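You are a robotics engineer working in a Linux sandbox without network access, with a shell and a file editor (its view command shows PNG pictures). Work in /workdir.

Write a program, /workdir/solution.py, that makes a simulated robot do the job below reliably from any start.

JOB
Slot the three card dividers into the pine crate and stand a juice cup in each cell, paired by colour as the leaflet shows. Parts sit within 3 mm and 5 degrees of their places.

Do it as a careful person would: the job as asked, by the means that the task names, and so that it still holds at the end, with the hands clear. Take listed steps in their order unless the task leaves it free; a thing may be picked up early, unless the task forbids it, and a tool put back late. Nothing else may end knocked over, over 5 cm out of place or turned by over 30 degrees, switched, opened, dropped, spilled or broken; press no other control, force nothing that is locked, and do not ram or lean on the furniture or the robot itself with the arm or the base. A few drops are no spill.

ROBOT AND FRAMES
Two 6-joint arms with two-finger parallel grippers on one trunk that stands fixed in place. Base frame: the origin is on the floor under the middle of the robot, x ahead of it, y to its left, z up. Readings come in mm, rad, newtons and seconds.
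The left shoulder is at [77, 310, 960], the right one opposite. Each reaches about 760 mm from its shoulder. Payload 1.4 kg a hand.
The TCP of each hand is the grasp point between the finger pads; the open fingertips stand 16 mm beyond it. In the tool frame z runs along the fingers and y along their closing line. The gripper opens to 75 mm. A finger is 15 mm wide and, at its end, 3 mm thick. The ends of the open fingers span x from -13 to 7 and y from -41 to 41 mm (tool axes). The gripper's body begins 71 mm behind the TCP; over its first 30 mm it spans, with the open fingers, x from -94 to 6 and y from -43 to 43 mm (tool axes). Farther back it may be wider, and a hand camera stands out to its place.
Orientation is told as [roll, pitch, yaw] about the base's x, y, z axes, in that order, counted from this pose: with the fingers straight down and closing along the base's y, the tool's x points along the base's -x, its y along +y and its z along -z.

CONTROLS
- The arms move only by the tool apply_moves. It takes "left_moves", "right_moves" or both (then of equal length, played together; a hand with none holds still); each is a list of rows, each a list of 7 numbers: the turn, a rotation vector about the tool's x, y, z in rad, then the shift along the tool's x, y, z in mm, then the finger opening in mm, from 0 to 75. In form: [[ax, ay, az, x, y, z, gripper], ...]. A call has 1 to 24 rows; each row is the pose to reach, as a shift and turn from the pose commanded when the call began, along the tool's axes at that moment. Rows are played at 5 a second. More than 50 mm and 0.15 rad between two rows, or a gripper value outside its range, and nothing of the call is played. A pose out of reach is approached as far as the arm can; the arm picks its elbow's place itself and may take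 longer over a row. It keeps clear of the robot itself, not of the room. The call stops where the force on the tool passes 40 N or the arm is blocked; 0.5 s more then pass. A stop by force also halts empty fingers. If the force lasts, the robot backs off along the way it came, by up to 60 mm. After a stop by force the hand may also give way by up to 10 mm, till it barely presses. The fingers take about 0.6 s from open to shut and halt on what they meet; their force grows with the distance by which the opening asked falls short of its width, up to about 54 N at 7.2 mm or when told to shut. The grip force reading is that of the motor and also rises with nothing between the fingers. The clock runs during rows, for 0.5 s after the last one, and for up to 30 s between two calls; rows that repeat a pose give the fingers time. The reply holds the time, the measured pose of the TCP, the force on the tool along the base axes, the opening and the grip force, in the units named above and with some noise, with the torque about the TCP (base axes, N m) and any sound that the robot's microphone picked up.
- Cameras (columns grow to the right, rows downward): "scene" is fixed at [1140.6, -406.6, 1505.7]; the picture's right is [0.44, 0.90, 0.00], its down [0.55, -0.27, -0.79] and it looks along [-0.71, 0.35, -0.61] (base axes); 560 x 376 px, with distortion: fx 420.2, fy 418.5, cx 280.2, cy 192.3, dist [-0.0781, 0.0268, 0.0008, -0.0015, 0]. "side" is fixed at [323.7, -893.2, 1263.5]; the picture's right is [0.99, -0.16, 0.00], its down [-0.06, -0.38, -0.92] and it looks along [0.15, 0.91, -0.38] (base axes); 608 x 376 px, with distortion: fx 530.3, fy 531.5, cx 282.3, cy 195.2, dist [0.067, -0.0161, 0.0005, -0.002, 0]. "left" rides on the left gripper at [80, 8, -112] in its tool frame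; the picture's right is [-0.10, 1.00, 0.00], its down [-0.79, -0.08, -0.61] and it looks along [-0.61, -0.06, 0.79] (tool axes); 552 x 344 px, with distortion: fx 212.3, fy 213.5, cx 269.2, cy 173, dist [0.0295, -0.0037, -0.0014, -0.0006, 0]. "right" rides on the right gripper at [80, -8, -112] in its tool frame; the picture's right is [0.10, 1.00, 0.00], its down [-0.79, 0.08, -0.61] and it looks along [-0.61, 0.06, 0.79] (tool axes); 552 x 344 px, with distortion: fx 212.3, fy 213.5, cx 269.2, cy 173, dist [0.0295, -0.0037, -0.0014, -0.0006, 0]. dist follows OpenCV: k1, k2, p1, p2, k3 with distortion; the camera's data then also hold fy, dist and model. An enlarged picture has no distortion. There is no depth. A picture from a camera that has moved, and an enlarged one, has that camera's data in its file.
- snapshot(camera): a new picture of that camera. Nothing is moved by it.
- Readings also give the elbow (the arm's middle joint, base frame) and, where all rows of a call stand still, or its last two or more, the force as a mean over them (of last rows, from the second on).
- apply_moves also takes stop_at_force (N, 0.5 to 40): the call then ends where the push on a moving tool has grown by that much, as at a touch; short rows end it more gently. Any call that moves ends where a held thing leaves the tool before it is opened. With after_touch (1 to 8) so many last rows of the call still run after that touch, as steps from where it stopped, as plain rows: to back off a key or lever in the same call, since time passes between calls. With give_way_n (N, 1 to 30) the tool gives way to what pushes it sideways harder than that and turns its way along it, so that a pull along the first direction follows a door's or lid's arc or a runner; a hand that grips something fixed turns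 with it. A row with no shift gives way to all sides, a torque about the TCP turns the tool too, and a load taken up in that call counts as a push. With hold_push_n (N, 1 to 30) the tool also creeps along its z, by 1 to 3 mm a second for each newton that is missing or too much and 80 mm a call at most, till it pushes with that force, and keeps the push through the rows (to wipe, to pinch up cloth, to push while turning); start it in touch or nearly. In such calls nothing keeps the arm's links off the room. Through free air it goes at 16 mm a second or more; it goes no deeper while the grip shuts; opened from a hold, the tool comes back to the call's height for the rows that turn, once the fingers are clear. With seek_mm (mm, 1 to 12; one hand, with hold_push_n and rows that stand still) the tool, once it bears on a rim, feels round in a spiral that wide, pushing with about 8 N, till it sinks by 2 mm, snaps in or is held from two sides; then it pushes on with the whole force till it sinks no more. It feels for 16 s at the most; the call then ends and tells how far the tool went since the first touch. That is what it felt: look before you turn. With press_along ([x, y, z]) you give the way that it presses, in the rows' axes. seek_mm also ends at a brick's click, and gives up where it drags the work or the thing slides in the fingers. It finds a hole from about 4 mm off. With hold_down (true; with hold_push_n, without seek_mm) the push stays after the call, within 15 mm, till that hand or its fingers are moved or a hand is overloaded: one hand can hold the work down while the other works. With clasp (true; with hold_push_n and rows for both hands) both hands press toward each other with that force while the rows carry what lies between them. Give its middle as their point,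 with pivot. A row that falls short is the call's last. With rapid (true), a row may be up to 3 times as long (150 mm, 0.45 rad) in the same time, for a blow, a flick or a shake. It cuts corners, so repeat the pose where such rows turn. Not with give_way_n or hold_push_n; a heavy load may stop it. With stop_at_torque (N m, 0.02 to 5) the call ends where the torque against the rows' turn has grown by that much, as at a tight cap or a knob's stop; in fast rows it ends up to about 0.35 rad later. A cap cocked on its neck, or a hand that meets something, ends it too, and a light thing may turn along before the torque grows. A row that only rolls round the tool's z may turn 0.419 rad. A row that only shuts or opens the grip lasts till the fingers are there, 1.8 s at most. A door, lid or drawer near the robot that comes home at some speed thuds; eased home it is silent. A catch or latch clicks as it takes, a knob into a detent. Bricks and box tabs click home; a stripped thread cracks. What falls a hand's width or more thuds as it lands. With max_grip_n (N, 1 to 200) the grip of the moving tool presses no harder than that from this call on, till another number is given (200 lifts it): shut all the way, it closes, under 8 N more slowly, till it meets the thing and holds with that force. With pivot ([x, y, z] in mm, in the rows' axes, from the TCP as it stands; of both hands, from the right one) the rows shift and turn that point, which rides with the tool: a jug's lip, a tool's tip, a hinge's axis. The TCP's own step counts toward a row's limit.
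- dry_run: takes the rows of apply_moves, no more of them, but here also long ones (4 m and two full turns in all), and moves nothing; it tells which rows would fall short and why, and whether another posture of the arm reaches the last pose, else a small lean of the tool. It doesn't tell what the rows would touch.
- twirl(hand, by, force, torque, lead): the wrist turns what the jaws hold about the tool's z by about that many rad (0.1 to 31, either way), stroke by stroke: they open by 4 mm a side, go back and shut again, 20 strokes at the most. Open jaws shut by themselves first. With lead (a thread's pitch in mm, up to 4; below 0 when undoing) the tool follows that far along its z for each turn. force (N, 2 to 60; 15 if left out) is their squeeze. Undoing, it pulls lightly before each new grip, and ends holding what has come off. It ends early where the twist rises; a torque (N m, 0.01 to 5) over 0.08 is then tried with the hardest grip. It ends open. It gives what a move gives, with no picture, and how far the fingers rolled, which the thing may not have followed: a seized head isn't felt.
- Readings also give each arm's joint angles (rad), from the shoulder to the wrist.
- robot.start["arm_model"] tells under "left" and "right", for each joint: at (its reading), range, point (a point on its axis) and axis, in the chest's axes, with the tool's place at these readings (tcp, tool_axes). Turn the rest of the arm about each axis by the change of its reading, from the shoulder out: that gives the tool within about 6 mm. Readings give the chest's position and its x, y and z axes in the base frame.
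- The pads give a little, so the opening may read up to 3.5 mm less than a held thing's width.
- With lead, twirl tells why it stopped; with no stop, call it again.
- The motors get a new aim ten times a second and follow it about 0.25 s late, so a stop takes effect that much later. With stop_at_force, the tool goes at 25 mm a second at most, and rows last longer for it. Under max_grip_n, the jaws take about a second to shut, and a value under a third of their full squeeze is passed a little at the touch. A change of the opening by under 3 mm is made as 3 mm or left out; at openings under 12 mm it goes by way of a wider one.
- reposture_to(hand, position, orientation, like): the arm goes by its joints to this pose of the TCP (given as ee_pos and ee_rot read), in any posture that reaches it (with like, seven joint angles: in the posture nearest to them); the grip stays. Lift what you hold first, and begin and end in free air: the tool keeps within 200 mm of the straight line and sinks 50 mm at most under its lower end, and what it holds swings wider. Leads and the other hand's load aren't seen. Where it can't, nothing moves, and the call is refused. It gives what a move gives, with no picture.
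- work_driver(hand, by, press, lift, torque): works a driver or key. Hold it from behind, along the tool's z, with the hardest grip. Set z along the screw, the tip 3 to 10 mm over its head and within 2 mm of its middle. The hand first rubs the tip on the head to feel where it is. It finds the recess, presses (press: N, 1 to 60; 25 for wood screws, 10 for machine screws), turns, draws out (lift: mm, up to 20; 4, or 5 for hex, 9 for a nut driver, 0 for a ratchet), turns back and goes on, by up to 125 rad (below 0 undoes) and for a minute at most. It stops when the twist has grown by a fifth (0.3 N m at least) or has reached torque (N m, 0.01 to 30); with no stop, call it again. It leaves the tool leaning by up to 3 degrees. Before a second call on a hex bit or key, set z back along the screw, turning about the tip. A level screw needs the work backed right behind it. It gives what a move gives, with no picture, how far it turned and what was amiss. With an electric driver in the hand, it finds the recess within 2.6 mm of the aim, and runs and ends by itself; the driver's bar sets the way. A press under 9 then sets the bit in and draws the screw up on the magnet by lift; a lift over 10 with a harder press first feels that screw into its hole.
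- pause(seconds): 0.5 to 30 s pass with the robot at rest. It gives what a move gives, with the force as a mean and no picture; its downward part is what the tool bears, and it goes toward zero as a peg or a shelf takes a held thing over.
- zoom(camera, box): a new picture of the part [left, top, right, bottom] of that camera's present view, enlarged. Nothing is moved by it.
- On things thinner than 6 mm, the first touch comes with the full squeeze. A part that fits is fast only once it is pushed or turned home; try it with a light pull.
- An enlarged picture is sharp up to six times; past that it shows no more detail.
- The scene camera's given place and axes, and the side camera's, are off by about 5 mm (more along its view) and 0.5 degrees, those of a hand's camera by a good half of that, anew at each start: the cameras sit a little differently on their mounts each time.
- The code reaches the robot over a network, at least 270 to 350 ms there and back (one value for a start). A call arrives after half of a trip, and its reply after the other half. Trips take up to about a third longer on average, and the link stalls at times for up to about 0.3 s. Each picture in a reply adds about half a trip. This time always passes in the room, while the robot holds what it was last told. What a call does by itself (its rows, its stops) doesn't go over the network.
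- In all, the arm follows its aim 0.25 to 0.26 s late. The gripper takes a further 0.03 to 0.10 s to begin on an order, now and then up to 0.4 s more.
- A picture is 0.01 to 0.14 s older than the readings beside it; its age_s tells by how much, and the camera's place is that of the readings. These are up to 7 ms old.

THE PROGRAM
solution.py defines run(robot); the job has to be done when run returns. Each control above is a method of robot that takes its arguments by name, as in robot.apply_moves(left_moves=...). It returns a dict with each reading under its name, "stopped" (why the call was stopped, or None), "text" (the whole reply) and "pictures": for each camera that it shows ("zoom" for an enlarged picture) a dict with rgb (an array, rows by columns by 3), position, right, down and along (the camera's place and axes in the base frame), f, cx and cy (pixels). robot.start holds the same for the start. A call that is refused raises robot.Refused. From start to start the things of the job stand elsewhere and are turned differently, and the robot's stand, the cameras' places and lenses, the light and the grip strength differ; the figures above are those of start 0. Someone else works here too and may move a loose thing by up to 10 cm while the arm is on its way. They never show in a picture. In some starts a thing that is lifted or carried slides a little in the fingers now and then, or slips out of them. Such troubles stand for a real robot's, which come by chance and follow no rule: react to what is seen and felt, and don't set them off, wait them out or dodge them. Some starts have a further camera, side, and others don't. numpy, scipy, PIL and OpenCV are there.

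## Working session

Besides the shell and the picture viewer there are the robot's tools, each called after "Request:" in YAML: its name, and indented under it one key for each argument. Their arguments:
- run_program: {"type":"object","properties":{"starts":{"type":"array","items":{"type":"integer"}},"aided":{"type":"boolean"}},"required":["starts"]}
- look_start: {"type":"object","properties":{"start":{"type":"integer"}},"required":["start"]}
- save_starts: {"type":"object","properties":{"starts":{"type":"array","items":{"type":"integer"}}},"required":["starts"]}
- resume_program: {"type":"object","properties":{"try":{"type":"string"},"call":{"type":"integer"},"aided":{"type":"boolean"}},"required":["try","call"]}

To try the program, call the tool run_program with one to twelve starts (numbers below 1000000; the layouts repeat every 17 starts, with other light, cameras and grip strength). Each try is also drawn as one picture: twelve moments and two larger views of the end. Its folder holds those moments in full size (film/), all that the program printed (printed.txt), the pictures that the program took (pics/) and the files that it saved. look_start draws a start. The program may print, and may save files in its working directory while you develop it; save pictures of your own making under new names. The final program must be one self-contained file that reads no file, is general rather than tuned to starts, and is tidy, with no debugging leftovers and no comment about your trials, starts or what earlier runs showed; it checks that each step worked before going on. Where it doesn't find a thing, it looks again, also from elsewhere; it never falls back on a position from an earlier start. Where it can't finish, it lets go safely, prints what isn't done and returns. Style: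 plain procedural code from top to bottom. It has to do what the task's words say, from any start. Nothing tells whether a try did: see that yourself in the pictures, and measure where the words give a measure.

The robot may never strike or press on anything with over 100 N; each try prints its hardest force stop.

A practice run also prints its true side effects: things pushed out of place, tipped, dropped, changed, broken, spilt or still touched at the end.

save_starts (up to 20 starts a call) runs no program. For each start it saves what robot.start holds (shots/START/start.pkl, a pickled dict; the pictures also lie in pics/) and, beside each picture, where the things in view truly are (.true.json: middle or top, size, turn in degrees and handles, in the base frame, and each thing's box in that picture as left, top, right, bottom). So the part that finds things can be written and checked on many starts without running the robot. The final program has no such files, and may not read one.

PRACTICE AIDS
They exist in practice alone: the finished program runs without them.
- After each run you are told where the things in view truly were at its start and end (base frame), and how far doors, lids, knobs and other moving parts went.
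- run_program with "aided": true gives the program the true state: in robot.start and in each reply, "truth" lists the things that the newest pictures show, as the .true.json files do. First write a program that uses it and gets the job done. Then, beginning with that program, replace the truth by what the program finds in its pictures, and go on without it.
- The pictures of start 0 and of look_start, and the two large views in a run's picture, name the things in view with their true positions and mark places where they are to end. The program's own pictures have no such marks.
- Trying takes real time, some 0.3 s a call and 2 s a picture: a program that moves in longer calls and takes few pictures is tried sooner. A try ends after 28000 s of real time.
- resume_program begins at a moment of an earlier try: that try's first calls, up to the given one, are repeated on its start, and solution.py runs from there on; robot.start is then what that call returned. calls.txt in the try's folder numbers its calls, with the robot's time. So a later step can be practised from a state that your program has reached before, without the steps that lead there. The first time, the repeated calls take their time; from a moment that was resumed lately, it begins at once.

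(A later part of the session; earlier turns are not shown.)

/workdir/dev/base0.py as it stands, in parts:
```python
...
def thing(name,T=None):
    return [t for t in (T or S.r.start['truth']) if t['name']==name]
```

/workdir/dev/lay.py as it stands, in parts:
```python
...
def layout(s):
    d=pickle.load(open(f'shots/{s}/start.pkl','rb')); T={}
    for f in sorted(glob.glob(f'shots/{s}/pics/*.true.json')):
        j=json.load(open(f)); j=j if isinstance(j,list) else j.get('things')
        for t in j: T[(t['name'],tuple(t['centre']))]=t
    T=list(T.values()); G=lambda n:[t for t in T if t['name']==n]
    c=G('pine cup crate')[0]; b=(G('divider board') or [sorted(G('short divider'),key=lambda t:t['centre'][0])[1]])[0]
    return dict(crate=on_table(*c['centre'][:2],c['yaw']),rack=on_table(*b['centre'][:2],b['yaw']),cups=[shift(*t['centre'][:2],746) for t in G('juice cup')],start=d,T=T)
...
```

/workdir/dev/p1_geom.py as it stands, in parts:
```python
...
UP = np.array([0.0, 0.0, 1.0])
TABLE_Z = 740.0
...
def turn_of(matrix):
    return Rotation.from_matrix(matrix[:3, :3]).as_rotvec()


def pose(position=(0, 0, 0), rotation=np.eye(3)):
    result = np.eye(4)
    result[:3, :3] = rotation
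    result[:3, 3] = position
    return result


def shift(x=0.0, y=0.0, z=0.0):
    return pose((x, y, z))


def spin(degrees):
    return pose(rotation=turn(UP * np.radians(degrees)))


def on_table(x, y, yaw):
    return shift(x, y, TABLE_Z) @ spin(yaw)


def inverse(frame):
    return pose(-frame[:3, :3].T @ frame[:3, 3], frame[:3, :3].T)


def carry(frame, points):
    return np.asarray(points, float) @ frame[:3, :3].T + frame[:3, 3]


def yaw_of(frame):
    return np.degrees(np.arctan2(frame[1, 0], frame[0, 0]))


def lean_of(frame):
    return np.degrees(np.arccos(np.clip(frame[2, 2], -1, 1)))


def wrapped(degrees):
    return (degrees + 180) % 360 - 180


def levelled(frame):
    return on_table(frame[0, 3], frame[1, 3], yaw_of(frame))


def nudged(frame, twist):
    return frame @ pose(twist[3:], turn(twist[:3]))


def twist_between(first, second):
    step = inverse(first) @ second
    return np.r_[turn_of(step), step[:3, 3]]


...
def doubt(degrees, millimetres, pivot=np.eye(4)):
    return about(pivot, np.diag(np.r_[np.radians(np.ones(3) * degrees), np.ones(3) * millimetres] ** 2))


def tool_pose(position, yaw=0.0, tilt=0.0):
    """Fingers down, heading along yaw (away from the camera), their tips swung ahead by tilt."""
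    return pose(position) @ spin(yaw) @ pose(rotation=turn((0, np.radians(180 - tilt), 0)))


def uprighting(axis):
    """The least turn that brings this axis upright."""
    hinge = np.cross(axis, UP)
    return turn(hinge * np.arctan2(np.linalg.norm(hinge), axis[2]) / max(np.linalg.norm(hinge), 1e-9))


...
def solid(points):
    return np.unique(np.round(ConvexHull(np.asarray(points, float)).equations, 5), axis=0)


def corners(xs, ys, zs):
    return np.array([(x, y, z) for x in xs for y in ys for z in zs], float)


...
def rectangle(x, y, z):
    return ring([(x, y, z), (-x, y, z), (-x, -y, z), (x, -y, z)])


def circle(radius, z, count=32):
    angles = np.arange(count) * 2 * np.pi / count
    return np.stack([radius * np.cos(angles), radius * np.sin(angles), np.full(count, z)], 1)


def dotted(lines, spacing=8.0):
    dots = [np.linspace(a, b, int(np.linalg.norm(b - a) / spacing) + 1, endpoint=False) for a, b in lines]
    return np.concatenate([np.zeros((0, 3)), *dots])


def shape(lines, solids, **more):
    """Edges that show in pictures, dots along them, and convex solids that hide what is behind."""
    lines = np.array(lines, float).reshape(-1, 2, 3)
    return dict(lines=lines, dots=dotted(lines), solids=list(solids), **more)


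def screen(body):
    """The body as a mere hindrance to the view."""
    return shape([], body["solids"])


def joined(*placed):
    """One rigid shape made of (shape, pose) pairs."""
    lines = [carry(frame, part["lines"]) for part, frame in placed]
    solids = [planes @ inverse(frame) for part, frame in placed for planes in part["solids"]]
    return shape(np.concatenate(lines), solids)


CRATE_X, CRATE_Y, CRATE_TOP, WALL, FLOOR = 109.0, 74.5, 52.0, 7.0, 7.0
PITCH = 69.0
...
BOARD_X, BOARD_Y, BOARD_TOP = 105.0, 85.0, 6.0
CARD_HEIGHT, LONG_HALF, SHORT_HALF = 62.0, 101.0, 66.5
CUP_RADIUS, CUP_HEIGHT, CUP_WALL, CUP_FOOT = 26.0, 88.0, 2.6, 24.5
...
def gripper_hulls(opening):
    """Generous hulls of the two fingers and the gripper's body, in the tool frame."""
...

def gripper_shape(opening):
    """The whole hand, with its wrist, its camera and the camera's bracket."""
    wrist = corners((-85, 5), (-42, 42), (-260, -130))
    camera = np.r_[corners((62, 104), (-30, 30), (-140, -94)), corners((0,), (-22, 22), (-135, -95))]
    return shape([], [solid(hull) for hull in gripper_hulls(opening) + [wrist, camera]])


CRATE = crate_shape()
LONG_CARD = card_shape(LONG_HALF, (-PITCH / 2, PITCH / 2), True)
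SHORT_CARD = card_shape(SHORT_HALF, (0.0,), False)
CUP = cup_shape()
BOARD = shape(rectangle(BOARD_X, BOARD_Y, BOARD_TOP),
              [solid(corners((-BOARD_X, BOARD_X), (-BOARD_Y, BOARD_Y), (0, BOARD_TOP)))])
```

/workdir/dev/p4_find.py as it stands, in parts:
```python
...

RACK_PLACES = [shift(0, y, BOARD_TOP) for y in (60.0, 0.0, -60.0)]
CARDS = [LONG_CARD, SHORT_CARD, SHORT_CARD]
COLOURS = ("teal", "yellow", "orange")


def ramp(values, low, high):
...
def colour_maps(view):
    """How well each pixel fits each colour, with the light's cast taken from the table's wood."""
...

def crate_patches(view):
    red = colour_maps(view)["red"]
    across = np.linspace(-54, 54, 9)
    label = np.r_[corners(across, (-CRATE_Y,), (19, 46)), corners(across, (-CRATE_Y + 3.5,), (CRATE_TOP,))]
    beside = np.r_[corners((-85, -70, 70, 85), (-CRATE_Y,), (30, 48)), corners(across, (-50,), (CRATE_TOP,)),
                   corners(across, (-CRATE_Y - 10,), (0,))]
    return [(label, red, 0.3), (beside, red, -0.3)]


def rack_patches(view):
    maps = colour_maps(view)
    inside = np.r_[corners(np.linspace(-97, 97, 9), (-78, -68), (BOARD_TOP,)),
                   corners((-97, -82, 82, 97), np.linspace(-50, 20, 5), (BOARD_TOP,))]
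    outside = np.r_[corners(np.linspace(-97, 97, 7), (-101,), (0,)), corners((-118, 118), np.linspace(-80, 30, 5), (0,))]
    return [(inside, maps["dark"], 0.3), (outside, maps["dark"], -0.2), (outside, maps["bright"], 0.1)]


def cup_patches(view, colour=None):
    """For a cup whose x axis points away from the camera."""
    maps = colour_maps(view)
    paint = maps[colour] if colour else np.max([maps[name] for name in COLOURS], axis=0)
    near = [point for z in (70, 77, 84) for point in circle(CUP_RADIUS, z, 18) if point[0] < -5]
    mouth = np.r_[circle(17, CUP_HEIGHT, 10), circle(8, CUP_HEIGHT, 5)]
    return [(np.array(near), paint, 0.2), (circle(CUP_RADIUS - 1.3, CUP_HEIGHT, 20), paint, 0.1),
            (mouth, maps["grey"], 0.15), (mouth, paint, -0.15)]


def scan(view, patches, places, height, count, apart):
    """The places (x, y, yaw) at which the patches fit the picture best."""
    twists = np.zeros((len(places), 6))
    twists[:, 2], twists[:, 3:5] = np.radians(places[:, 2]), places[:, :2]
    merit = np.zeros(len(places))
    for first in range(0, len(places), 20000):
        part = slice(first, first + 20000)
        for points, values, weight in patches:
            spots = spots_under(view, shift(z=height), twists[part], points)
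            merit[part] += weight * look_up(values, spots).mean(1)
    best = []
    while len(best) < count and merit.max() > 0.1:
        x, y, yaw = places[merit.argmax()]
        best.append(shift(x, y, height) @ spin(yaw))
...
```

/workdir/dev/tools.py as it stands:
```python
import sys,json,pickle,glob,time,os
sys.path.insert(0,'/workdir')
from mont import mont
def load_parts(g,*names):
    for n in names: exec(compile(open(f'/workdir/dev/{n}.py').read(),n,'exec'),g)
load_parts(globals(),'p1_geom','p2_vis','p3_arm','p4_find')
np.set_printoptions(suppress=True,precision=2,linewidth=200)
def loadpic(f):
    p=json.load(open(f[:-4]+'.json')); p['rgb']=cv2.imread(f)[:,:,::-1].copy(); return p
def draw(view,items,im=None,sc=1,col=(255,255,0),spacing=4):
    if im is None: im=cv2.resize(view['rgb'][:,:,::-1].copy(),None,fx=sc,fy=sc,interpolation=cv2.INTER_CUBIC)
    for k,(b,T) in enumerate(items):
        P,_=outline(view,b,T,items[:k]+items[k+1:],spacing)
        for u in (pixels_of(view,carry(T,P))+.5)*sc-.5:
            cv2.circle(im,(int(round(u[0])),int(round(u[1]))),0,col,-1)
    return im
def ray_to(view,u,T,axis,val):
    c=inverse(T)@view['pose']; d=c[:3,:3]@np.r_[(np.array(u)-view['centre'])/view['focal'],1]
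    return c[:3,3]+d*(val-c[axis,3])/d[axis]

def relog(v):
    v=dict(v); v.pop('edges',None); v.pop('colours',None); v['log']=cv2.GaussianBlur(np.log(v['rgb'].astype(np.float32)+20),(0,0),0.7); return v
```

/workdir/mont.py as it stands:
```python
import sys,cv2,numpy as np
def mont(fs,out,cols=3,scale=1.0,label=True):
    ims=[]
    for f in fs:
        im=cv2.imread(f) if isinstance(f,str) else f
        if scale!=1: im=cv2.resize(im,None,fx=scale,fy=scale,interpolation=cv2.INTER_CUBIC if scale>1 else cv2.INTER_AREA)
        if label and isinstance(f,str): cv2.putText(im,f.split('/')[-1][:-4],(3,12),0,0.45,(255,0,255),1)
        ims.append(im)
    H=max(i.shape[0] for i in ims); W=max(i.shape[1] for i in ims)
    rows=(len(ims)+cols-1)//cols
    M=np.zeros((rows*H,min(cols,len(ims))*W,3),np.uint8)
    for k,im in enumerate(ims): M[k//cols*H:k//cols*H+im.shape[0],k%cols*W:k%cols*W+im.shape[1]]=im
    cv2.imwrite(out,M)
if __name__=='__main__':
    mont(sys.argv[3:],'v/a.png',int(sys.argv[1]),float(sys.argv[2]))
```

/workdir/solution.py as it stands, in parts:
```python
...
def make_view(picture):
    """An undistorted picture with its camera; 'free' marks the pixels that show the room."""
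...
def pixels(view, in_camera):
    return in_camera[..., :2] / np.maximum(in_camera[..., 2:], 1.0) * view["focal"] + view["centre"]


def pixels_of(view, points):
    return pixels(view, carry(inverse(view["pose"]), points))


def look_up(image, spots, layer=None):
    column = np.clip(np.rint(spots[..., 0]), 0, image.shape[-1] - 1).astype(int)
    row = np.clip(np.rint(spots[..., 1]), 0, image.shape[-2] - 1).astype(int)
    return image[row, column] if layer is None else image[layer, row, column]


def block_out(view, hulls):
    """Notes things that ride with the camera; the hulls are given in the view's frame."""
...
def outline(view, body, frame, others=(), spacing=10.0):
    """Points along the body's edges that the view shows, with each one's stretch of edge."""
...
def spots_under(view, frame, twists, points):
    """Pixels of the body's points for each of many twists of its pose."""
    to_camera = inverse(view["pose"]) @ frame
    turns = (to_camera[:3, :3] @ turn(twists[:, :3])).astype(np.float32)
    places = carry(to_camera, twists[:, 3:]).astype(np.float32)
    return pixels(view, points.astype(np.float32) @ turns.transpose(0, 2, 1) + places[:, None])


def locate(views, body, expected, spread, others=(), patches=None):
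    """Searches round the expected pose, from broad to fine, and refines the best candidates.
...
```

```bash
cd /workdir && cat > dev/p3_arm.py <<'E'


# ---------------------------------------------------------------- arms

FINGERS_DOWN = np.diag([-1.0, 1.0, -1.0])
CLEAR_Z = 885.0


def reading(reply, name):
    rotation = Rotation.from_euler("xyz", reply[name + "_ee_rot"]).as_matrix()
    return pose(reply[name + "_ee_pos"], rotation @ FINGERS_DOWN)


def make_arm(robot, name):
    """read: the pose that the motors tell. slant and lift: what the pictures add to it.
    load: what is held, with its pose in the tool frame as 'grip'."""
    read = reading(robot.start, name)
    camera = make_view(robot.start["pictures"].get(name) or robot.snapshot(camera=name)["pictures"][name])
    side = 1 if name == "left" else -1
    return dict(robot=robot, name=name, side=side, base=np.array([60.0, 300.0 * side, 960.0]), read=read,
                slant=np.eye(3), lift=0.0, jaws=75.0, opening=robot.start[name + "_opening"], load=None,
                camera=camera, mount=inverse(read) @ camera["pose"])


def bearing_of(arm, frame):
    away = frame[:3, 3] - arm["base"]
    return np.degrees(np.arctan2(away[1], away[0]))


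def slant_at(arm, frame):
    outward = spin(bearing_of(arm, frame))[:3, :3]
    return outward @ arm["slant"] @ outward.T


def tool_of(arm):
    read = arm["read"]
    return pose(read[:3, 3] + UP * arm["lift"], slant_at(arm, read) @ read[:3, :3])


def as_read(arm, tool):
    return pose(tool[:3, 3] - UP * arm["lift"], slant_at(arm, tool).T @ tool[:3, :3])


def level_by(arm, view, frame, height):
    """Corrects the arm's readings and the view by a thing known to stand level at this height.
    Gives the thing's corrected pose."""
    before, read = tool_of(arm), arm["read"]
    raw = read @ inverse(before) @ frame
    upright, outward = uprighting(raw[:3, 2]), spin(bearing_of(arm, read))[:3, :3]
    arm["slant"] = outward.T @ upright @ outward
    arm["lift"] = height - read[2, 3] - (upright @ (raw[:3, 3] - read[:3, 3]))[2]
    change = tool_of(arm) @ inverse(before)
    view["pose"] = change @ view["pose"]
    return change @ frame


def reach_left(arm, tool):
    """How far, in about mm, this pose lies within the arm's reach and its joints' ranges."""
    tool = as_read(arm, tool)
    wrist = carry(tool, (-44.0, 0.0, -166.3)) - arm["base"]
    outward = np.r_[wrist[:2], 0] / np.hypot(*wrist[:2])
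    sideways = np.array([-outward[1], outward[0], 0.0])
    swing = tool[:3, 2] @ sideways
    link = (tool[:3, 2] - swing * sideways) / np.sqrt(max(1 - swing ** 2, 1e-6))
    joint = wrist - 74.0 * link
    out, up = joint @ outward - 20.0, joint[2]
    span = np.hypot(out, up)
    forearm = np.arctan2(out, up) + np.arccos(np.clip((span ** 2 + 252.2 ** 2 - 264.0 ** 2) / (504.4 * span), -1, 1))
    pitch = np.arctan2(link @ outward, link[2]) % (2 * np.pi) - forearm - 0.24
    roll = np.arccos(np.clip(-tool[:3, 0] @ np.cross(link, sideways), -1, 1))
    return min(504.0 - span, out - 110.0, 300 * (1.46 - abs(pitch)), 300 * (1.94 - roll), 300 * (0.9 - abs(swing)))


def within_reach(arm, tool):
    """The pose, drawn toward the shoulder as far as the arm needs."""
    inward = spin(bearing_of(arm, tool))[:3, 0] * -6.0
    for _ in range(25):
        nearer = pose(inward) @ tool
        if reach_left(arm, tool) >= 0 or reach_left(arm, nearer) < reach_left(arm, tool) + 1:
            break
        tool = nearer
    return tool


def play(arm, aims, rest, **options):
    """Runs through these poses, counted from where the arm now rests. Tells whether nothing stopped it."""
    name, start, aims = arm["name"], arm["read"], list(aims) + [aims[-1]] * rest
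    for first in range(0, len(aims), 24):
        part = aims[first:first + 24]
        rows = [[*map(float, twist_between(start, aim)), float(arm["jaws"])] for aim in part]
        reply = arm["robot"].apply_moves(**{name + "_moves": rows}, **options)
        arm["read"], arm["opening"], start = reading(reply, name), reply[name + "_opening"], part[-1]
        if reply["stopped"]:
            return False
    return True


def eased(start, end, stride):
    """A straight line with a slow beginning and a slow end."""
    twist = twist_between(start, end)
    count = int(np.ceil(1.5 * max(np.linalg.norm(twist[3:]) / stride, np.linalg.norm(twist[:3]) / 0.12, 0.1)))
    shares = (np.arange(count) + 1) / count
    return [nudged(start, twist * share * share * (3 - 2 * share)) for share in shares]


def move(arm, *goals, stride=36.0, rest=2):
    """Takes the tool through these poses along straight lines."""
    aims = [arm["read"]]
    for goal in goals:
        aims += eased(aims[-1], as_read(arm, goal), stride)
    return play(arm, aims[1:], rest)


def home_in(arm, goal, tolerance=1.0):
    """Small steps through free air, till the tool rests at the goal in spite of the joints' friction."""
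    for _ in range(6):
        miss = twist_between(tool_of(arm), goal)
        if np.linalg.norm(miss * (100, 100, 100, 1, 1, 1)) < tolerance:
            break
        if not move(arm, goal, stride=12.0, rest=1):
            return False
    return True


def heading_of(tool):
    return wrapped(np.degrees(np.arctan2(tool[1, 1], tool[0, 1])) - 90)


def go(arm, goal, clear=CLEAR_Z):
    """Up to the clear height, over to the goal and down. The wrist turns the way that it can."""
    start = tool_of(arm)
    up, over = (within_reach(arm, shift(z=max(clear - end[2, 3], 0)) @ end) for end in (start, goal))
    stops = [up] if start[2, 3] < clear - 8 else []
    swing = heading_of(over) - heading_of(up)
    if abs(swing) > 120:
        middle = pose((up[:3, 3] + over[:3, 3]) / 2) @ spin(swing / 2) @ pose(rotation=up[:3, :3])
        stops.append(within_reach(arm, middle))
    return move(arm, *stops, over) and move(arm, goal, stride=24.0)


def set_jaws(arm, opening, **options):
    arm["jaws"] = opening
    return play(arm, [arm["read"]], 2, **options)


def own_hulls(arm):
    return [carry(tool_of(arm), hull) for hull in gripper_hulls(arm["opening"])]


def zoom_box(arm, points, margin):
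    """The part of the hand camera's picture that shows these points, with a margin in pixels."""
    camera = dict(arm["camera"], pose=tool_of(arm) @ arm["mount"], own=[])
    block_out(camera, own_hulls(arm))
    size = np.array(camera["rgb"].shape[1::-1], float)
    spots = pixels_of(camera, points)
    spots = spots[look_up(camera["free"], spots)]
    if len(spots) < 3:
        return None
    low, high = spots.min(0) - margin, spots.max(0) + margin
    half = size * np.clip(np.max((high - low) / size), 0.2, 0.8) / 2
    middle = np.clip((low + high) / 2, half, size - half)
    return [int(v) for v in np.r_[middle - half, middle + half]]


def take_view(arm, points=None, margin=8.0):
    """A picture from the hand, enlarged round the points if there are any."""
    robot, name = arm["robot"], arm["name"]
    box = None if points is None else zoom_box(arm, points, margin)
    if box is None:
        view = make_view(robot.snapshot(camera=name)["pictures"][name])
    else:
        view = make_view(robot.zoom(camera=name, box=box)["pictures"]["zoom"])
    arm["read"] = view["pose"] @ inverse(arm["mount"])
    view["pose"] = tool_of(arm) @ arm["mount"]
    block_out(view, own_hulls(arm))
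    return view
E
python3 - <<'E'
p=open('/workdir/dev/p4_find.py').read()
head=p[:p.index("def crate_patches")]
head=head.replace('''RACK_PLACES = [shift(0, y, BOARD_TOP) for y in (60.0, 0.0, -60.0)]
CARDS = [LONG_CARD, SHORT_CARD, SHORT_CARD]
COLOURS = ("teal", "yellow", "orange")
''','''COLOURS = ("teal", "yellow", "orange")
GOOD_MATCH, FAIR_MATCH = 0.52, 0.40
''')
body='''def crate_patches(view):
    red = colour_maps(view)["red"]
    across = np.linspace(-54, 54, 9)
    label = np.r_[corners(across, (-CRATE_Y,), (19, 46)), corners(across, (-CRATE_Y + 3.5,), (CRATE_TOP,))]
    beside = np.r_[corners((-85, -70, 70, 85), (-CRATE_Y,), (30, 48)), corners(across, (-50,), (CRATE_TOP,)),
                   corners(across, (-CRATE_Y - 10,), (0,))]
    return [(label, red, 0.3), (beside, red, -0.3)]


def rack_patches(view):
    maps = colour_maps(view)
    inside = np.r_[corners(np.linspace(-97, 97, 9), (-78, -68), (BOARD_TOP,)),
                   corners((-97, -82, 82, 97), np.linspace(-50, 20, 5), (BOARD_TOP,))]
    outside = np.r_[corners(np.linspace(-97, 97, 7), (-101,), (0,)),
                    corners((-118, 118), np.linspace(-80, 30, 5), (0,))]
    return [(inside, maps["dark"], 0.3), (outside, maps["dark"], -0.2), (outside, maps["bright"], 0.1)]


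def cup_patches(view, colour=None, bearing=0.0):
    """For a cup that the camera sees at this bearing, counted from the cup's x axis."""
    maps = colour_maps(view)
    paint = maps[colour] if colour else np.max([maps[name] for name in COLOURS], axis=0)
    near = [point for z in (70, 77, 84) for point in circle(CUP_RADIUS, z, 18) if point[0] < -5]
    mouth = np.r_[circle(17, CUP_HEIGHT, 10), circle(8, CUP_HEIGHT, 5)]
    return [(carry(spin(bearing), near), paint, 0.2), (circle(CUP_RADIUS - 1.3, CUP_HEIGHT, 20), paint, 0.1),
            (mouth, maps["grey"], 0.15), (mouth, paint, -0.15)]


def patches_of(view, thing, frame):
    if "colour" not in thing:
        return thing["patches"](view)
    eye = carry(inverse(frame), view["pose"][:3, 3])
    return cup_patches(view, thing["colour"], np.degrees(np.arctan2(-eye[1], -eye[0])))


def scan(view, patches, places, height, count, apart):
    """The places (x, y, yaw) at which the patches fit the picture best."""
    twists = np.zeros((len(places), 6))
    twists[:, 2], twists[:, 3:5] = np.radians(places[:, 2]), places[:, :2]
    merit = np.zeros(len(places))
    for first in range(0, len(places), 20000):
        part = slice(first, first + 20000)
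        for points, values, weight in patches:
            spots = spots_under(view, shift(z=height), twists[part], points)
            merit[part] += weight * look_up(values, spots).mean(1)
    best = []
    while len(best) < count and merit.max() > 0.1:
        x, y, yaw = places[merit.argmax()]
        best.append(shift(x, y, height) @ spin(yaw))
        merit[np.hypot(places[:, 0] - x, places[:, 1] - y) < apart] = 0
    return best


def table_grid(step, yaws):
    return corners(np.arange(170, 800, step), np.arange(-700, 760, step), yaws)


def sighting_doubt(view, frame, point, yaw):
    """The doubt in a pose when only the direction to one point of the thing is well known."""
    ray = np.asarray(point) - carry(inverse(frame), view["pose"][:3, 3])
    away = np.linalg.norm(ray)
    along_ray = pose(point, uprighting(ray / away).T)
    return doubt((3, 3, yaw), 0.1, pose(point)) + doubt(0.1, (4, 4, 0.05 * away), along_ray)


def stands_level(view, frame, height):
    """Whether a fitted pose can be that of a thing on the table, given how far the readings may be off."""
    away = np.linalg.norm(frame[:3, 3] - view["pose"][:3, 3])
    return lean_of(frame) < 11 and abs(frame[2, 3] - height) < 18 + 0.11 * away


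def spot_flat_thing(view, thing, body):
    """The best fit of the crate or the dividers' board anywhere in the picture, or None."""
    patches = thing["patches"](view)
    fits = [locate([view], body, frame, sighting_doubt(view, frame, thing["mark"], 6), (), patches)
            for frame in scan(view, patches, table_grid(8.0, np.arange(-162, -17, 8)), TABLE_Z, 3, 60)]
    fits = [fit for fit in fits if stands_level(view, fit["pose"], TABLE_Z) and fit["count"] > 25]
    return max(fits, key=lambda fit: fit["match"] + fit["colour"], default=None)


def spot_cups(view):
    """The upright cups in the picture."""
    places, height = table_grid(4.0, (0,)), TABLE_Z + BOARD_TOP
    places[:, 2] = np.degrees(np.arctan2(places[:, 1] - view["pose"][1, 3], places[:, 0] - view["pose"][0, 3]))
    cups = []
    for frame in scan(view, cup_patches(view), places, height, 12, 42):
        near = pixels_of(view, carry(frame, cup_patches(view)[0][0]))
        colour = max(COLOURS, key=lambda name: look_up(colour_maps(view)[name], near).mean())
        fit = locate([view], CUP, frame, sighting_doubt(view, frame, (0, 0, CUP_HEIGHT), 0.1),
                     [(CUP, cup["pose"]) for cup in cups], cup_patches(view, colour))
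        rim = carry(fit["pose"], (0, 0, CUP_HEIGHT))
        if fit["match"] > FAIR_MATCH and fit["colour"] > 0.2 and stands_level(view, fit["pose"], height) \\
                and all(np.linalg.norm(cup["pose"][:2, 3] - rim[:2]) > 40 for cup in cups):
            cups.append(dict(name=colour + " cup", colour=colour, body=CUP, pose=shift(rim[0], rim[1], height),
                             merit=fit["match"] + 3 * fit["colour"], seen={}))
    return sorted(cups, key=lambda cup: -cup["merit"])
'''
open('/workdir/dev/p4_find.py','w').write(head+body)
E
cat > dev/p5_look.py <<'E'


# ---------------------------------------------------------------- keeping track of the things

RACK_PLACES = [shift(0, y, BOARD_TOP) for y in (60.0, 0.0, -60.0)]
CARDS = [LONG_CARD, SHORT_CARD, SHORT_CARD]


def apart(first, second):
    return np.linalg.norm(first[:2, 3] - second[:2, 3])


def rack_shape(taken):
    return joined((BOARD, np.eye(4)), *zip(CARDS[taken:], RACK_PLACES[taken:]))


def make_job(robot):
    """'seen' holds, for each arm, where it last saw a thing and how the arm then stood."""
    crate = dict(name="crate", body=CRATE, pose=None, patches=crate_patches, mark=(0, -CRATE_Y, 40),
                 half=(CRATE_X, CRATE_Y), seen={})
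    rack = dict(name="dividers' board", body=rack_shape(0), pose=None, patches=rack_patches,
                mark=(0, -40, BOARD_TOP), half=(BOARD_X, BOARD_Y), seen={})
    return dict(left=make_arm(robot, "left"), right=make_arm(robot, "right"), crate=crate, rack=rack,
                cups=[], cards_in=[], cups_in={})


def expectation(arm, thing):
    """Where this arm should see the thing, and what share of the full doubt goes with that."""
    frame, then = thing["seen"].get(arm["name"], (None, None))
    if frame is None or apart(frame, thing["pose"]) > 45:
        return thing["pose"], 1.0
    moved = twist_between(then, arm["read"])
    return frame, min(1.0, 0.15 + np.linalg.norm(moved[3:]) / 200 + np.linalg.norm(moved[:3]))


def posture_doubt(arm, frame, share):
    pivot = pose(carry(inverse(frame), tool_of(arm)[:3, 3]))
    return (doubt(3, 7, pivot) + doubt((0.1, 0.1, 3), (6, 6, 0.1))) * share ** 2


def best_fit(views, body, expected, spreads, others=(), patches=()):
    """Tries ever wider doubts till the fit is good."""
    best = None
    for spread in spreads:
        fit = locate(views, body, expected, spread, others, patches)
        if best is None or fit["match"] > best["match"] + 0.04:
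            best = fit
        if best["match"] > GOOD_MATCH:
            break
    return best


def sight(arm, thing, riders=(), zoom_on=None):
    """Looks at a thing that stands on the table and updates its pose. Riders are shapes near it,
    with poses in its frame, that hinder the view. Gives the view, or None if the thing isn't there."""
    frame, share = expectation(arm, thing)
    body = dict(joined((thing["body"], np.eye(4)), *[(screen(rider), place) for rider, place in riders]),
                round="colour" in thing)
    dots = thing["body"]["dots"] if zoom_on is None else zoom_on
    view = take_view(arm, carry(frame, dots), 4 + 20 * share)
    spreads = [posture_doubt(arm, frame, s) for s in ((share, 1.2) if share < 0.8 else (1.0, 1.6))]
    fit = best_fit([view], body, frame, spreads, (), patches_of(view, thing, frame))
    if fit["match"] < GOOD_MATCH and "mark" in thing:
        anywhere = spot_flat_thing(view, thing, body)
        if anywhere and anywhere["match"] > fit["match"] + 0.06:
            fit = anywhere
    if fit["match"] < FAIR_MATCH or fit["count"] < 25 or not stands_level(view, fit["pose"], frame[2, 3]):
        return None
    thing["pose"] = level_by(arm, view, fit["pose"], frame[2, 3])
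    thing["seen"][arm["name"]] = (thing["pose"], arm["read"])
    return view


def lookouts(arm):
    """High poses from which a hand's camera overlooks the table."""
    side = arm["side"]
    first = (265, 290, 1050, 0, 16) if side > 0 else (265, -230, 1050, 0, 22)
    more = [(300, 260 * side, 1030, -30 * side, 18), (290, 370 * side, 1030, 15 * side, 15),
            (370, 330 * side, 1000, -15 * side, 20), (300, 200 * side, 1020, -45 * side, 5)]
    return [tool_pose((x, y, z), heading, tilt) for x, y, z, heading, tilt in [first] + more]


def look_out(arm, index=0):
    arm["jaws"] = 75.0
    goal = lookouts(arm)[index]
    if np.linalg.norm(twist_between(tool_of(arm), goal) * (200, 200, 200, 1, 1, 1)) > 30:
        go(arm, goal, 960.0)


def find(thing, arms):
    """Searches the table for the crate or the dividers' board, from one lookout after another."""
    for index in range(5):
        for arm in arms:
            look_out(arm, index)
            fit = spot_flat_thing(take_view(arm), thing, thing["body"])
            if fit:
                thing["pose"] = levelled(fit["pose"])
                thing["seen"] = {arm["name"]: (thing["pose"], np.eye(4))}
                if sight(arm, thing):
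                    return
    raise RuntimeError("the %s was not found" % thing["name"])


def cups_wanted(job, colour):
    return 2 - sum(cell[0] == colour for cell in job["cups_in"])


def note_cups(job, found):
    """Adds newly seen cups outside the crate; they replace older sightings."""
    to_crate = inverse(job["crate"]["pose"])
    found = [cup for cup in found if (np.abs((to_crate @ cup["pose"])[:2, 3]) > job["crate"]["half"]).any()]
    older = [cup for cup in job["cups"] if all(apart(cup["pose"], new["pose"]) > 45 for new in found)]
    job["cups"] = [cup for colour in COLOURS
                   for cup in [c for c in found + older if c["colour"] == colour][:cups_wanted(job, colour)]]


def find_cups(job, index=0):
    """Looks for the cups in a whole picture, and then in an enlarged one."""
    arm = job["right"]
    look_out(arm, index)
    known = spot_cups(take_view(arm)) + job["cups"]
    if known:
        middle = np.median([cup["pose"][:3, 3] for cup in known], axis=0)
        around = corners(np.linspace(-150, 190, 9), np.linspace(-170, 170, 9), (0, CUP_HEIGHT))
        note_cups(job, spot_cups(take_view(arm, middle + around)))
E
cat > dev/p6_work.py <<'E'


# ---------------------------------------------------------------- taking hold, and sliding things nearer

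PINCH_OPENING, PINCH_FORCE = 32.0, 20.0
WORK_SPOT = (340.0, 0.0, -90.0)


def dots_around(job, skip):
    things = [job["crate"], job["rack"], *job["cups"]]
    dots = [carry(thing["pose"], thing["body"]["dots"]) for thing in things if thing is not skip]
    return np.concatenate(dots)


def room_round(tool, opening, dots):
    """How far, at least, the hand stays from these dots."""
    dots = carry(inverse(tool), dots)
    return min((dots @ planes[:, :3].T + planes[:, 3]).max(1).min() for planes in hand_solids(opening))


def ease_of(arm, tools, opening, dots):
    """A mark for a way to take hold: 15 where reach and room are ample, below 0 where one is lacking."""
    reach = min(reach_left(arm, tool) for tool in tools)
    if reach < -40:
        return reach
    return min(15.0, reach / 2, *[room_round(tool, opening, dots) for tool in tools])


def floor_room(job, thing, route):
    """How far the thing's footprint stays from the other things' while it slides along the route."""
    dots = [carry(cup["pose"], circle(62, 0, 16)) for cup in job["cups"]]
    dots += [carry(other["pose"], dotted(rectangle(*other["half"], 0)))
             for other in (job["crate"], job["rack"]) if other is not thing]
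    dots, stops = np.concatenate(dots), [thing["pose"]]
    for stop in route:
        stops += eased(stops[-1], stop, 30.0)
    return [(np.abs(carry(inverse(stop), dots)[:, :2]) - thing["half"]).max(1).min() for stop in stops]


def close_in(arm, thing, grip, opening, riders=()):
    """Brings the open fingers to the grip, a tool pose in the thing's frame, looking twice on the way.
    Fails if the thing is no longer where it was."""
    arm["jaws"] = opening
    planned = thing["pose"]
    go(arm, within_reach(arm, shift(z=75) @ planned @ grip))
    if not sight(arm, thing, riders) or apart(planned, thing["pose"]) > 40:
        return False
    for _ in range(3):
        planned = thing["pose"]
        above = shift(z=34) @ planned @ grip
        if not home_in(arm, above, 2.5) or not sight(arm, thing, riders):
            return False
        if apart(planned, thing["pose"]) < 6:
            goal = thing["pose"] @ grip
            home_in(arm, shift(z=34) @ goal, 1.5)
            return move(arm, goal, stride=10.0) and home_in(arm, goal, 2.0)
    return False


def back_off(arm, opening, height=70.0):
    set_jaws(arm, opening)
    arm["load"] = None
    start = tool_of(arm)
    move(arm, shift(z=30) @ start, within_reach(arm, shift(z=height) @ start), stride=14.0)


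def slide(arm, thing, grip, route):
    """Pinches the thing and draws it over the table through the route's poses."""
    if not close_in(arm, thing, grip, PINCH_OPENING):
        back_off(arm, PINCH_OPENING)
        return False
    set_jaws(arm, 0.0, max_grip_n=PINCH_FORCE)
    grip = inverse(thing["pose"]) @ tool_of(arm)
    move(arm, *[shift(z=1.5) @ stop @ grip for stop in route], stride=14.0)
    thing["pose"], thing["seen"] = levelled(tool_of(arm) @ inverse(grip)), {}
    back_off(arm, PINCH_OPENING)
    return sight(arm, thing) is not None


def plan_crate_route(job):
    crate, (x, y, yaw) = job["crate"], WORK_SPOT
    best = None
    for back in (0, 20, 40):
        for aside in (0, 20, -20, 40):
            for first in (0, 60, 120):
                route = [shift(-first) @ crate["pose"], on_table(x - back, y + aside, yaw)][first == 0:]
                room = floor_room(job, crate, route)
                mark = min(min(room) - min(room[0], 20), 0) + min(room[-1] - 25, 0) \
                    - 0.05 * back - 0.15 * abs(aside) - 0.01 * first
                if best is None or mark > best[0]:
                    best = (mark, route)
    return best[1]


def plan_crate_grip(job, route):
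    crate, height = job["crate"], CRATE_TOP - 2
    spots = [(x, WALL / 2 - CRATE_Y, heading) for x in (-72, 72) for heading in (0, 180)]
    spots += [(side * (CRATE_X - WALL / 2), -37, 90) for side in (-1, 1)]
    dots, options = dots_around(job, crate), []
    for arm in (job["left"], job["right"]):
        for x, y, heading in spots:
            for tilt in (15, 25, 35):
                grip = tool_pose((x, y, height), heading, tilt)
                tools = [stop @ grip for stop in (shift(z=75) @ crate["pose"], crate["pose"], *route)]
                options.append((ease_of(arm, tools, PINCH_OPENING, dots) - 0.1 * tilt, arm, grip))
    return max(options, key=lambda option: option[0])[1:]


def other_arm(job, arm):
    return job["right"] if arm is job["left"] else job["left"]


def bring_crate(job):
    """Slides the crate to where both hands reach all of it from above."""
    crate = job["crate"]
    for _ in range(5):
        route = plan_crate_route(job)
        if apart(crate["pose"], route[-1]) < 30 and abs(wrapped(yaw_of(crate["pose"]) - WORK_SPOT[2])) < 12:
            return
        arm, grip = plan_crate_grip(job, route)
        look_out(other_arm(job, arm))
        if not slide(arm, crate, grip, route):
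            find(crate, (arm, other_arm(job, arm)))
    raise RuntimeError("the crate could not be brought within reach")


# ---------------------------------------------------------------- setting a held part into the crate

def watch(job, helper, heading):
    """Takes the free hand to where its camera sees the crate from this heading."""
    helper["jaws"] = 75.0
    away = spin(heading)[:3, 0] * 205.0
    goal = tool_pose(job["crate"]["pose"][:3, 3] - away + UP * 245.0, heading, 24.0)
    if np.linalg.norm(twist_between(tool_of(helper), goal) * (200, 200, 200, 1, 1, 1)) > 35:
        go(helper, goal, 960.0)


def contents(job, skip=None):
    return [(CUP, place) for cell, place in job["cups_in"].items() if cell != skip]


def two_views(job, arm, body, place, skip=None):
    """Both hands' views of the crate and of a part at this place (crate frame), set in one frame."""
    crate, helper = job["crate"], other_arm(job, arm)
    held = inverse(place) @ inverse(expectation(arm, crate)[0]) @ tool_of(arm)
    dots = np.r_[CRATE["dots"], carry(place, body["dots"])]
    own = sight(arm, crate, contents(job, skip) + [(body, place)], dots)
    if own is None:
        return None
    frame, hand = crate["pose"], shape([], hand_solids(arm["opening"]))
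    tool = inverse(frame) @ tool_of(arm)
    if arm["load"]:
        place = tool @ inverse(held)
    dots = np.r_[CRATE["dots"], carry(place, body["dots"])]
    other = sight(helper, crate, contents(job, skip) + [(body, place), (hand, tool)], dots)
    if other is None:
        return [own]
    other["pose"] = frame @ inverse(crate["pose"]) @ other["pose"]
    other["own"] += [planes @ inverse(tool_of(arm)) @ other["pose"] for planes in hand["solids"]]
    crate["pose"] = frame
    return [other, own]


def hindrances(job, skip=None):
    frame = job["crate"]["pose"]
    return [(job["crate"]["body"], frame)] + [(body, frame @ place) for body, place in contents(job, skip)]


def gauge(job, arm):
    """Finds the held part in the hand, and gives its pose in the crate's frame, or None."""
    crate, load = job["crate"], arm["load"]
    views = two_views(job, arm, load["body"], inverse(expectation(arm, crate)[0]) @ tool_of(arm) @ load["grip"])
    if views is None:
        return None
    held, pivot = tool_of(arm) @ load["grip"], inverse(load["grip"])
    spreads = [doubt((0.4, 1, 0.4), 1.0, pivot), doubt((1.5, 3, 1.5), 4.0, pivot), doubt((2, 9, 2), (8, 4, 8), pivot)]
    fit = best_fit(views, load["body"], held, spreads[not load["gauged"]:], hindrances(job))
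    if fit["match"] < FAIR_MATCH:
        return None
    load["grip"], load["gauged"] = inverse(tool_of(arm)) @ fit["pose"], True
    return inverse(crate["pose"]) @ fit["pose"]


def miss_of(body, place, goal):
    """The largest miss of any of the part's edges: sideways, and in height."""
    miss = carry(place, body["dots"]) - carry(goal, body["dots"])
    return np.linalg.norm(miss[:, :2], axis=1).max(), np.abs(miss[:, 2]).max()


def tool_for(job, arm, place):
    return expectation(arm, job["crate"])[0] @ place @ inverse(arm["load"]["grip"])


def align(job, arm, goal, tolerance):
    """Looks and corrects till the held part hangs at the goal (crate frame)."""
    for _ in range(6):
        place = gauge(job, arm)
        if place is None:
            return False
        aside, in_height = miss_of(arm["load"]["body"], place, goal)
        if aside < tolerance and in_height < tolerance + 1.5:
            return True
        home_in(arm, tool_for(job, arm, goal), 0.6)
        tolerance *= 1.12
    return False


def inspect(job, arm, body, place, skip=None):
    """Where a part that was let go stands in the crate, or None."""
    views = two_views(job, arm, body, place, skip)
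    if views is None:
        return None
    frame = job["crate"]["pose"]
    fit = best_fit(views, body, frame @ place, [doubt(1, 1.5), doubt(4, 6)], hindrances(job, skip))
    return inverse(frame) @ fit["pose"] if fit["match"] > FAIR_MATCH else None


# ---------------------------------------------------------------- the dividers

CARD_PLACES = [shift(z=FLOOR), shift(PITCH / 2, 0, FLOOR) @ spin(90), shift(-PITCH / 2, 0, FLOOR) @ spin(90)]
CARD_NAMES = ["long divider", "first short divider", "second short divider"]
CARD_GRIPS = [tool_pose((x, 0, CARD_HEIGHT - 6), 0, 15) for x in (0, -38, -38)]


def plan_card_grip(job, index, frame):
    """The better of the two ways round to take a card, if its board stands at this pose."""
    dots, options = dots_around(job, job["rack"]), []
    for flip in (0, 180):
        grip = RACK_PLACES[index] @ spin(flip) @ CARD_GRIPS[index]
        tools = [frame @ grip, shift(z=45) @ frame @ grip]
        options.append((ease_of(job["left"], tools, PINCH_OPENING, dots) - 0.01 * flip, grip))
    return max(options, key=lambda option: option[0])


def slide_rack(job, goal):
    """Draws the dividers' board by its nearest card."""
    arm, rack = job["left"], job["rack"]
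    dots, options = dots_around(job, rack), []
    for flip in (0, 180):
        for x in (-35, 0, 35):
            for tilt in (5, 15, 25):
                grip = RACK_PLACES[2] @ spin(flip) @ tool_pose((x, 0, CARD_HEIGHT - 8), 0, tilt)
                tools = [stop @ grip for stop in (rack["pose"], shift(z=34) @ rack["pose"], goal)]
                options.append((ease_of(arm, tools, PINCH_OPENING, dots) - 0.1 * abs(x) - 0.1 * abs(tilt - 15), grip))
    if not slide(arm, rack, max(options, key=lambda option: option[0])[1], [goal]):
        find(rack, (arm,))


def bring_rack(job, index):
    """Slides the dividers' board nearer if this card is out of reach."""
    rack = job["rack"]
    for _ in range(3):
        if plan_card_grip(job, index, rack["pose"])[0] > 0:
            return
        options = []
        for length in range(20, 190, 15):
            for bearing in bearing_of(job["left"], rack["pose"]) + np.array([0, -20, 20]):
                goal = pose(spin(bearing)[:3, 0] * -length) @ rack["pose"]
                ease = min(plan_card_grip(job, index, goal)[0], floor_room(job, rack, [goal])[-1] - 20, 7)
                options.append((ease - 0.02 * length, goal))
        rack.setdefault("home", rack["pose"])
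        slide_rack(job, max(options, key=lambda option: option[0])[1])


def return_rack(job):
    rack = job["rack"]
    for _ in range(3):
        if "home" not in rack or apart(rack["pose"], rack["home"]) < 35:
            return
        away = rack["pose"][:3, 3] - rack["home"][:3, 3]
        slide_rack(job, pose(away * 18 / np.linalg.norm(away)) @ rack["home"])


def take_card(job, index):
    arm, rack = job["left"], job["rack"]
    for _ in range(5):
        if index < 2:
            bring_rack(job, index)
        else:
            return_rack(job)
        grip = plan_card_grip(job, index, rack["pose"])[1]
        if close_in(arm, rack, grip, PINCH_OPENING):
            set_jaws(arm, 0.0, max_grip_n=PINCH_FORCE)
            card = rack["pose"] @ grip @ inverse(CARD_GRIPS[index])
            arm["load"] = dict(body=CARDS[index], grip=inverse(tool_of(arm)) @ card, gauged=False)
            if move(arm, shift(z=35) @ tool_of(arm), stride=8.0) and arm["opening"] > 1.0:
                rack["body"] = rack_shape(index + 1)
                return
        back_off(arm, PINCH_OPENING)
        find(rack, (arm,))
    raise RuntimeError("the %s could not be taken" % CARD_NAMES[index])


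def insert_card(job, index):
    arm, body, seat = job["left"], CARDS[index], CARD_PLACES[index]
    mouth, depths = (48.0, (34.0, 18.0, 2.0)) if index == 0 else (66.0, (49.0, 35.0, 19.0, 2.0))
    go(arm, tool_for(job, arm, shift(z=mouth + 25) @ seat), 895.0)
    if not align(job, arm, shift(z=mouth + 25) @ seat, 8.0):
        raise RuntimeError("lost")
    home_in(arm, tool_for(job, arm, shift(z=mouth) @ seat), 0.8)
    if not align(job, arm, shift(z=mouth) @ seat, 1.2):
        raise RuntimeError("lost")
    for depth in depths:
        move(arm, tool_for(job, arm, shift(z=depth) @ seat), stride=4.0)
        gauge(job, arm)
    back_off(arm, 24.0, 45.0)
    place = inspect(job, arm, body, seat)
    job["cards_in"].append((body, seat))
    job["crate"]["body"] = joined((CRATE, np.eye(4)), *job["cards_in"])


def fit_cards(job):
    for index in range(3):
        take_card(job, index)
        watch(job, job["right"], 65.0)
        insert_card(job, index)


def do_job(job):
    left, right = job["left"], job["right"]
    look_out(left)
    look_out(right)
    find(job["crate"], (left, right))
    find(job["rack"], (left,))
    find_cups(job)
    bring_crate(job)
    look_out(right)
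    fit_cards(job)


def run(robot):
    job = make_job(robot)
    try:
        do_job(job)
    except RuntimeError as trouble:
        print("Not done:", trouble)
E
python3 - <<'E'
p=open('/workdir/dev/p1_geom.py').read()
p=p.replace('''def gripper_shape(opening):''','''def hand_solids(opening):''').replace('''    return shape([], [solid(hull) for hull in gripper_hulls(opening) + [wrist, camera]])''','''    return [solid(hull) for hull in gripper_hulls(opening) + [wrist, camera]]''')
open('/workdir/dev/p1_geom.py','w').write(p)
E
cat > dev/dbg.py <<'E'


# ======== development only
import pickle, time, os, traceback
np.set_printoptions(suppress=True, precision=1, linewidth=200)
_LOG = open('log.txt', 'w'); _N = [0]; _TRUTH = {}; _T0 = time.time(); _JOB = [None]; _CALL = [0]
def log(*a): print(*a, file=_LOG, flush=True)
def _p(T): return f"({T[0,3]:.1f},{T[1,3]:.1f},{T[2,3]:.1f} r{np.degrees(turn_of(T))})"
def _w(T): return f"({T[0,3]:.0f},{T[1,3]:.0f},{T[2,3]:.0f} y{yaw_of(T):.1f})"
def _t(T): return f"({T[0,3]:.0f},{T[1,3]:.0f},{T[2,3]:.0f} h{heading_of(T):.0f} t{180-lean_of(T):.0f})"
class _Spy:
    def __init__(s, r): s._r = r; s.start = r.start; s.Refused = r.Refused
    def __getattr__(s, n):
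        f = getattr(s._r, n)
        def g(**k):
            r = f(**k); _CALL[0] += 1
            if r.get('truth'): _TRUTH['now'] = r['truth']
            if r.get('stopped'): log('   !! STOP', _CALL[0], r['stopped'], r['text'][:400].replace('\n', ' | '))
            for l in r['text'].split('\n'):
                if 'sound' in l.lower() or 'hear' in l.lower(): log('   !! ', _CALL[0], l[:200])
            if n == 'apply_moves': _TRUTH['last'] = r
            return r
        return g
_best_fit = best_fit
def best_fit(views, body, expected, spreads, others=(), patches=()):
    fit = _best_fit(views, body, expected, spreads, others, patches); _N[0] += 1
    ims = []
    for v in views:
        im = v['rgb'][:, :, ::-1].copy()
        for u in pixels_of(v, carry(fit['pose'], outline(v, body, fit['pose'], others, 7)[0])):
            cv2.circle(im, (int(round(u[0])), int(round(u[1]))), 0, (255, 255, 0), -1)
        ims.append(im)
    cv2.imwrite(f'f{_N[0]:03d}.jpg', np.hstack(ims), [1, 93])
    d = twist_between(expected, fit['pose'])
    log(f"      f{_N[0]} c{_CALL[0]} m{fit['match']:.2f} col{fit['colour']:.2f} n{fit['count']} d{np.degrees(d[:3])}{d[3:]}")
    if _KEEP: pickle.dump(dict(views=[{k: x for k, x in v.items() if k not in ('log', 'edges', 'colours')} for v in views], body=body, expected=expected, spreads=spreads, others=others, fit=fit), open(f'f{_N[0]:03d}.pkl', 'wb'))
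    return fit
_KEEP = False
def _wrap(name, after=None, before=None):
    f = globals()[name]
    def g(*a, **k):
        if before: log(before(*a, **k))
        r = f(*a, **k)
        if after: log(after(r, *a, **k))
        return r
    globals()[name] = g
_wrap('sight', lambda r, arm, th, *a, **k: f"    sight {arm['name']} {th['name']} {'OK' if r else 'FAILED'} {_w(th['pose'])} tool{_t(tool_of(arm))} slant{np.degrees(turn_of(arm['slant']))} lift{arm['lift']:.1f}")
_wrap('gauge', lambda r, job, arm: f"  gauge {_p(r) if r is not None else None} grip{_p(arm['load']['grip']@spin(0))} F{np.array(_TRUTH['last'][arm['name']+'_wrist_force'])} op{arm['opening']:.1f}")
_wrap('inspect', lambda r, *a, **k: f"  inspect {_p(r) if r is not None else None}")
_wrap('set_jaws', lambda r, arm, o, **k: f"  jaws {arm['name']} {o} -> {arm['opening']:.1f} c{_CALL[0]} grip {_TRUTH['last'][arm['name']+'_grip_force']} F{np.array(_TRUTH['last'][arm['name']+'_wrist_force'])}")
_wrap('home_in', lambda r, arm, goal, *a: f"    home c{_CALL[0]} {r} miss{twist_between(tool_of(arm), goal) * (57.3,57.3,57.3,1,1,1)} reach{reach_left(arm, goal):.0f}")
_wrap('note_cups', lambda r, job, found: '  cups ' + ' '.join(f"{c['colour'][0]}({c['pose'][0,3]:.0f},{c['pose'][1,3]:.0f}){c['merit']:.2f}" for c in job['cups']) + f' of {len(found)}')
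_wrap('slide', lambda r, arm, th, grip, route: f"slide done {r}", lambda arm, th, grip, route: f"slide c{_CALL[0]} {arm['name']} {th['name']} grip{_t(grip)} " + ' '.join(_w(s) for s in route))
_wrap('find', None, lambda th, arms: f"find c{_CALL[0]} {th['name']}")
for _n in _STEPS if '_STEPS' in globals() else ('take_card', 'insert_card', 'take_cup', 'stand_cup', 'seat_card', 'adjust_cup', 'check_all'):
    if _n in globals(): _wrap(_n, None, lambda job, *a, _n=_n: f"{_n} c{_CALL[0]} {[x for x in a if isinstance(x, (int, tuple, str))]} t={time.time()-_T0:.0f}")
_run = run
def run(robot):
    try: _run(_Spy(robot))
    except Exception: log(traceback.format_exc()); raise
    log(f'end t={time.time()-_T0:.0f} calls {_CALL[0]} fits {_N[0]}')
E
cat > build.sh <<'E'
#!/bin/sh
cd /workdir
if [ "$1" = final ]; then cat dev/p[1-9]_*.py > solution.py; else cat dev/p[1-9]_*.py dev/dbg.py > solution.py; fi
python3 -m pyflakes solution.py 2>/dev/null; python3 -c "import ast;ast.parse(open('solution.py').read())"
E
chmod +x build.sh; ./build.sh
sed -i "s/load_parts(globals(),'p1_geom','p2_vis','p3_arm','p4_find')/load_parts(globals(),*[os.path.basename(f)[:-3] for f in sorted(glob.glob('\/workdir\/dev\/p[1-9]_*.py'))])/" dev/tools.py
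cat > dev/t_plan.py <<'E'
from lay import *
class Rb: pass
for s in range(17):
    L=layout(s); r=Rb(); r.start=L['start']; job=make_job(r); t0=time.time()
    job['crate']['pose']=L['crate']; job['rack']['pose']=L['rack']; job['cups']=[dict(pose=c,body=CUP) for c in L['cups']]
    route=plan_crate_route(job); arm,g=plan_crate_grip(job,route); room=floor_room(job,job['crate'],route)
    tools=[stop @ g for stop in (shift(z=75) @ L['crate'], L['crate'], *route)]
    e=ease_of(arm,tools,32,dots_around(job,job['crate']))
    job['crate']['pose']=route[-1]
    print(s,len(route),route[-1][:2,3],f'room {room[0]:.0f} {min(room):.0f} {room[-1]:.0f}',arm['name'],g[:2,3],round(heading_of(g)),round(180-lean_of(g)),f'ease {e:.0f} cards',[round(plan_card_grip(job,i,L['rack'])[0]) for i in range(3)],f'{time.time()-t0:.1f}s')
E
python3 dev/t_plan.py
```

```text
0 1 [320.   0.] room 41 29 31 left [-72. -71.] 0 15 ease 15 cards [10, 15, 15] 0.1s
1 1 [320.   0.] room 45 21 35 left [-72. -71.] 0 15 ease 15 cards [15, 15, 15] 0.1s
2 1 [340.   0.] room 129 119 120 right [ 72. -71.] -180 15 ease 15 cards [-66, -1, 13] 0.1s
3 1 [320.   0.] room 75 23 33 left [-72. -71.] 0 15 ease 15 cards [15, 13, 13] 0.1s
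4 1 [340.   0.] room 69 33 73 right [ 72. -71.] -180 15 ease 15 cards [-95, -21, 9] 0.1s
5 1 [340.   0.] room 107 107 112 right [105.5 -37. ] 90 25 ease 15 cards [-63, 0, 13] 0.1s
6 1 [340.   0.] room 77 42 68 right [ 72. -71.] -180 15 ease 15 cards [-67, -5, 15] 0.1s
7 1 [340.   0.] room 36 36 96 right [ 72. -71.] -180 15 ease 15 cards [-17, 13, 15] 0.1s
8 1 [340.   0.] room 66 60 83 left [-72. -71.] 0 15 ease 15 cards [-14, 13, 13] 0.1s
9 2 [320.   0.] room 69 21 26 left [-72. -71.] 0 15 ease 15 cards [10, 15, 15] 0.1s
10 2 [300.  20.] room 60 20 25 left [-72. -71.] 0 15 ease 15 cards [15, 13, 13] 0.1s
11 1 [340.   0.] room 92 82 82 right [ 72. -71.] -180 15 ease 15 cards [-91, -17, 13] 0.1s
12 1 [340.   0.] room 32 32 114 left [-105.5  -37. ] 90 25 ease 15 cards [-45, 11, 13] 0.1s
13 1 [340.   0.] room 69 30 30 left [-72. -71.] 0 15 ease 15 cards [11, 13, 13] 0.1s
14 1 [340.   0.] room 73 73 90 right [ 72. -71.] -180 15 ease 15 cards [-73, -9, 14] 0.1s
15 1 [340.   0.] room 59 23 26 left [-72. -71.] 0 15 ease 15 cards [-7, 15, 15] 0.1s
16 1 [340.   0.] room 64 63 117 right [ 72. -71.] -180 15 ease 15 cards [-97, -17, 12] 0.1s
```

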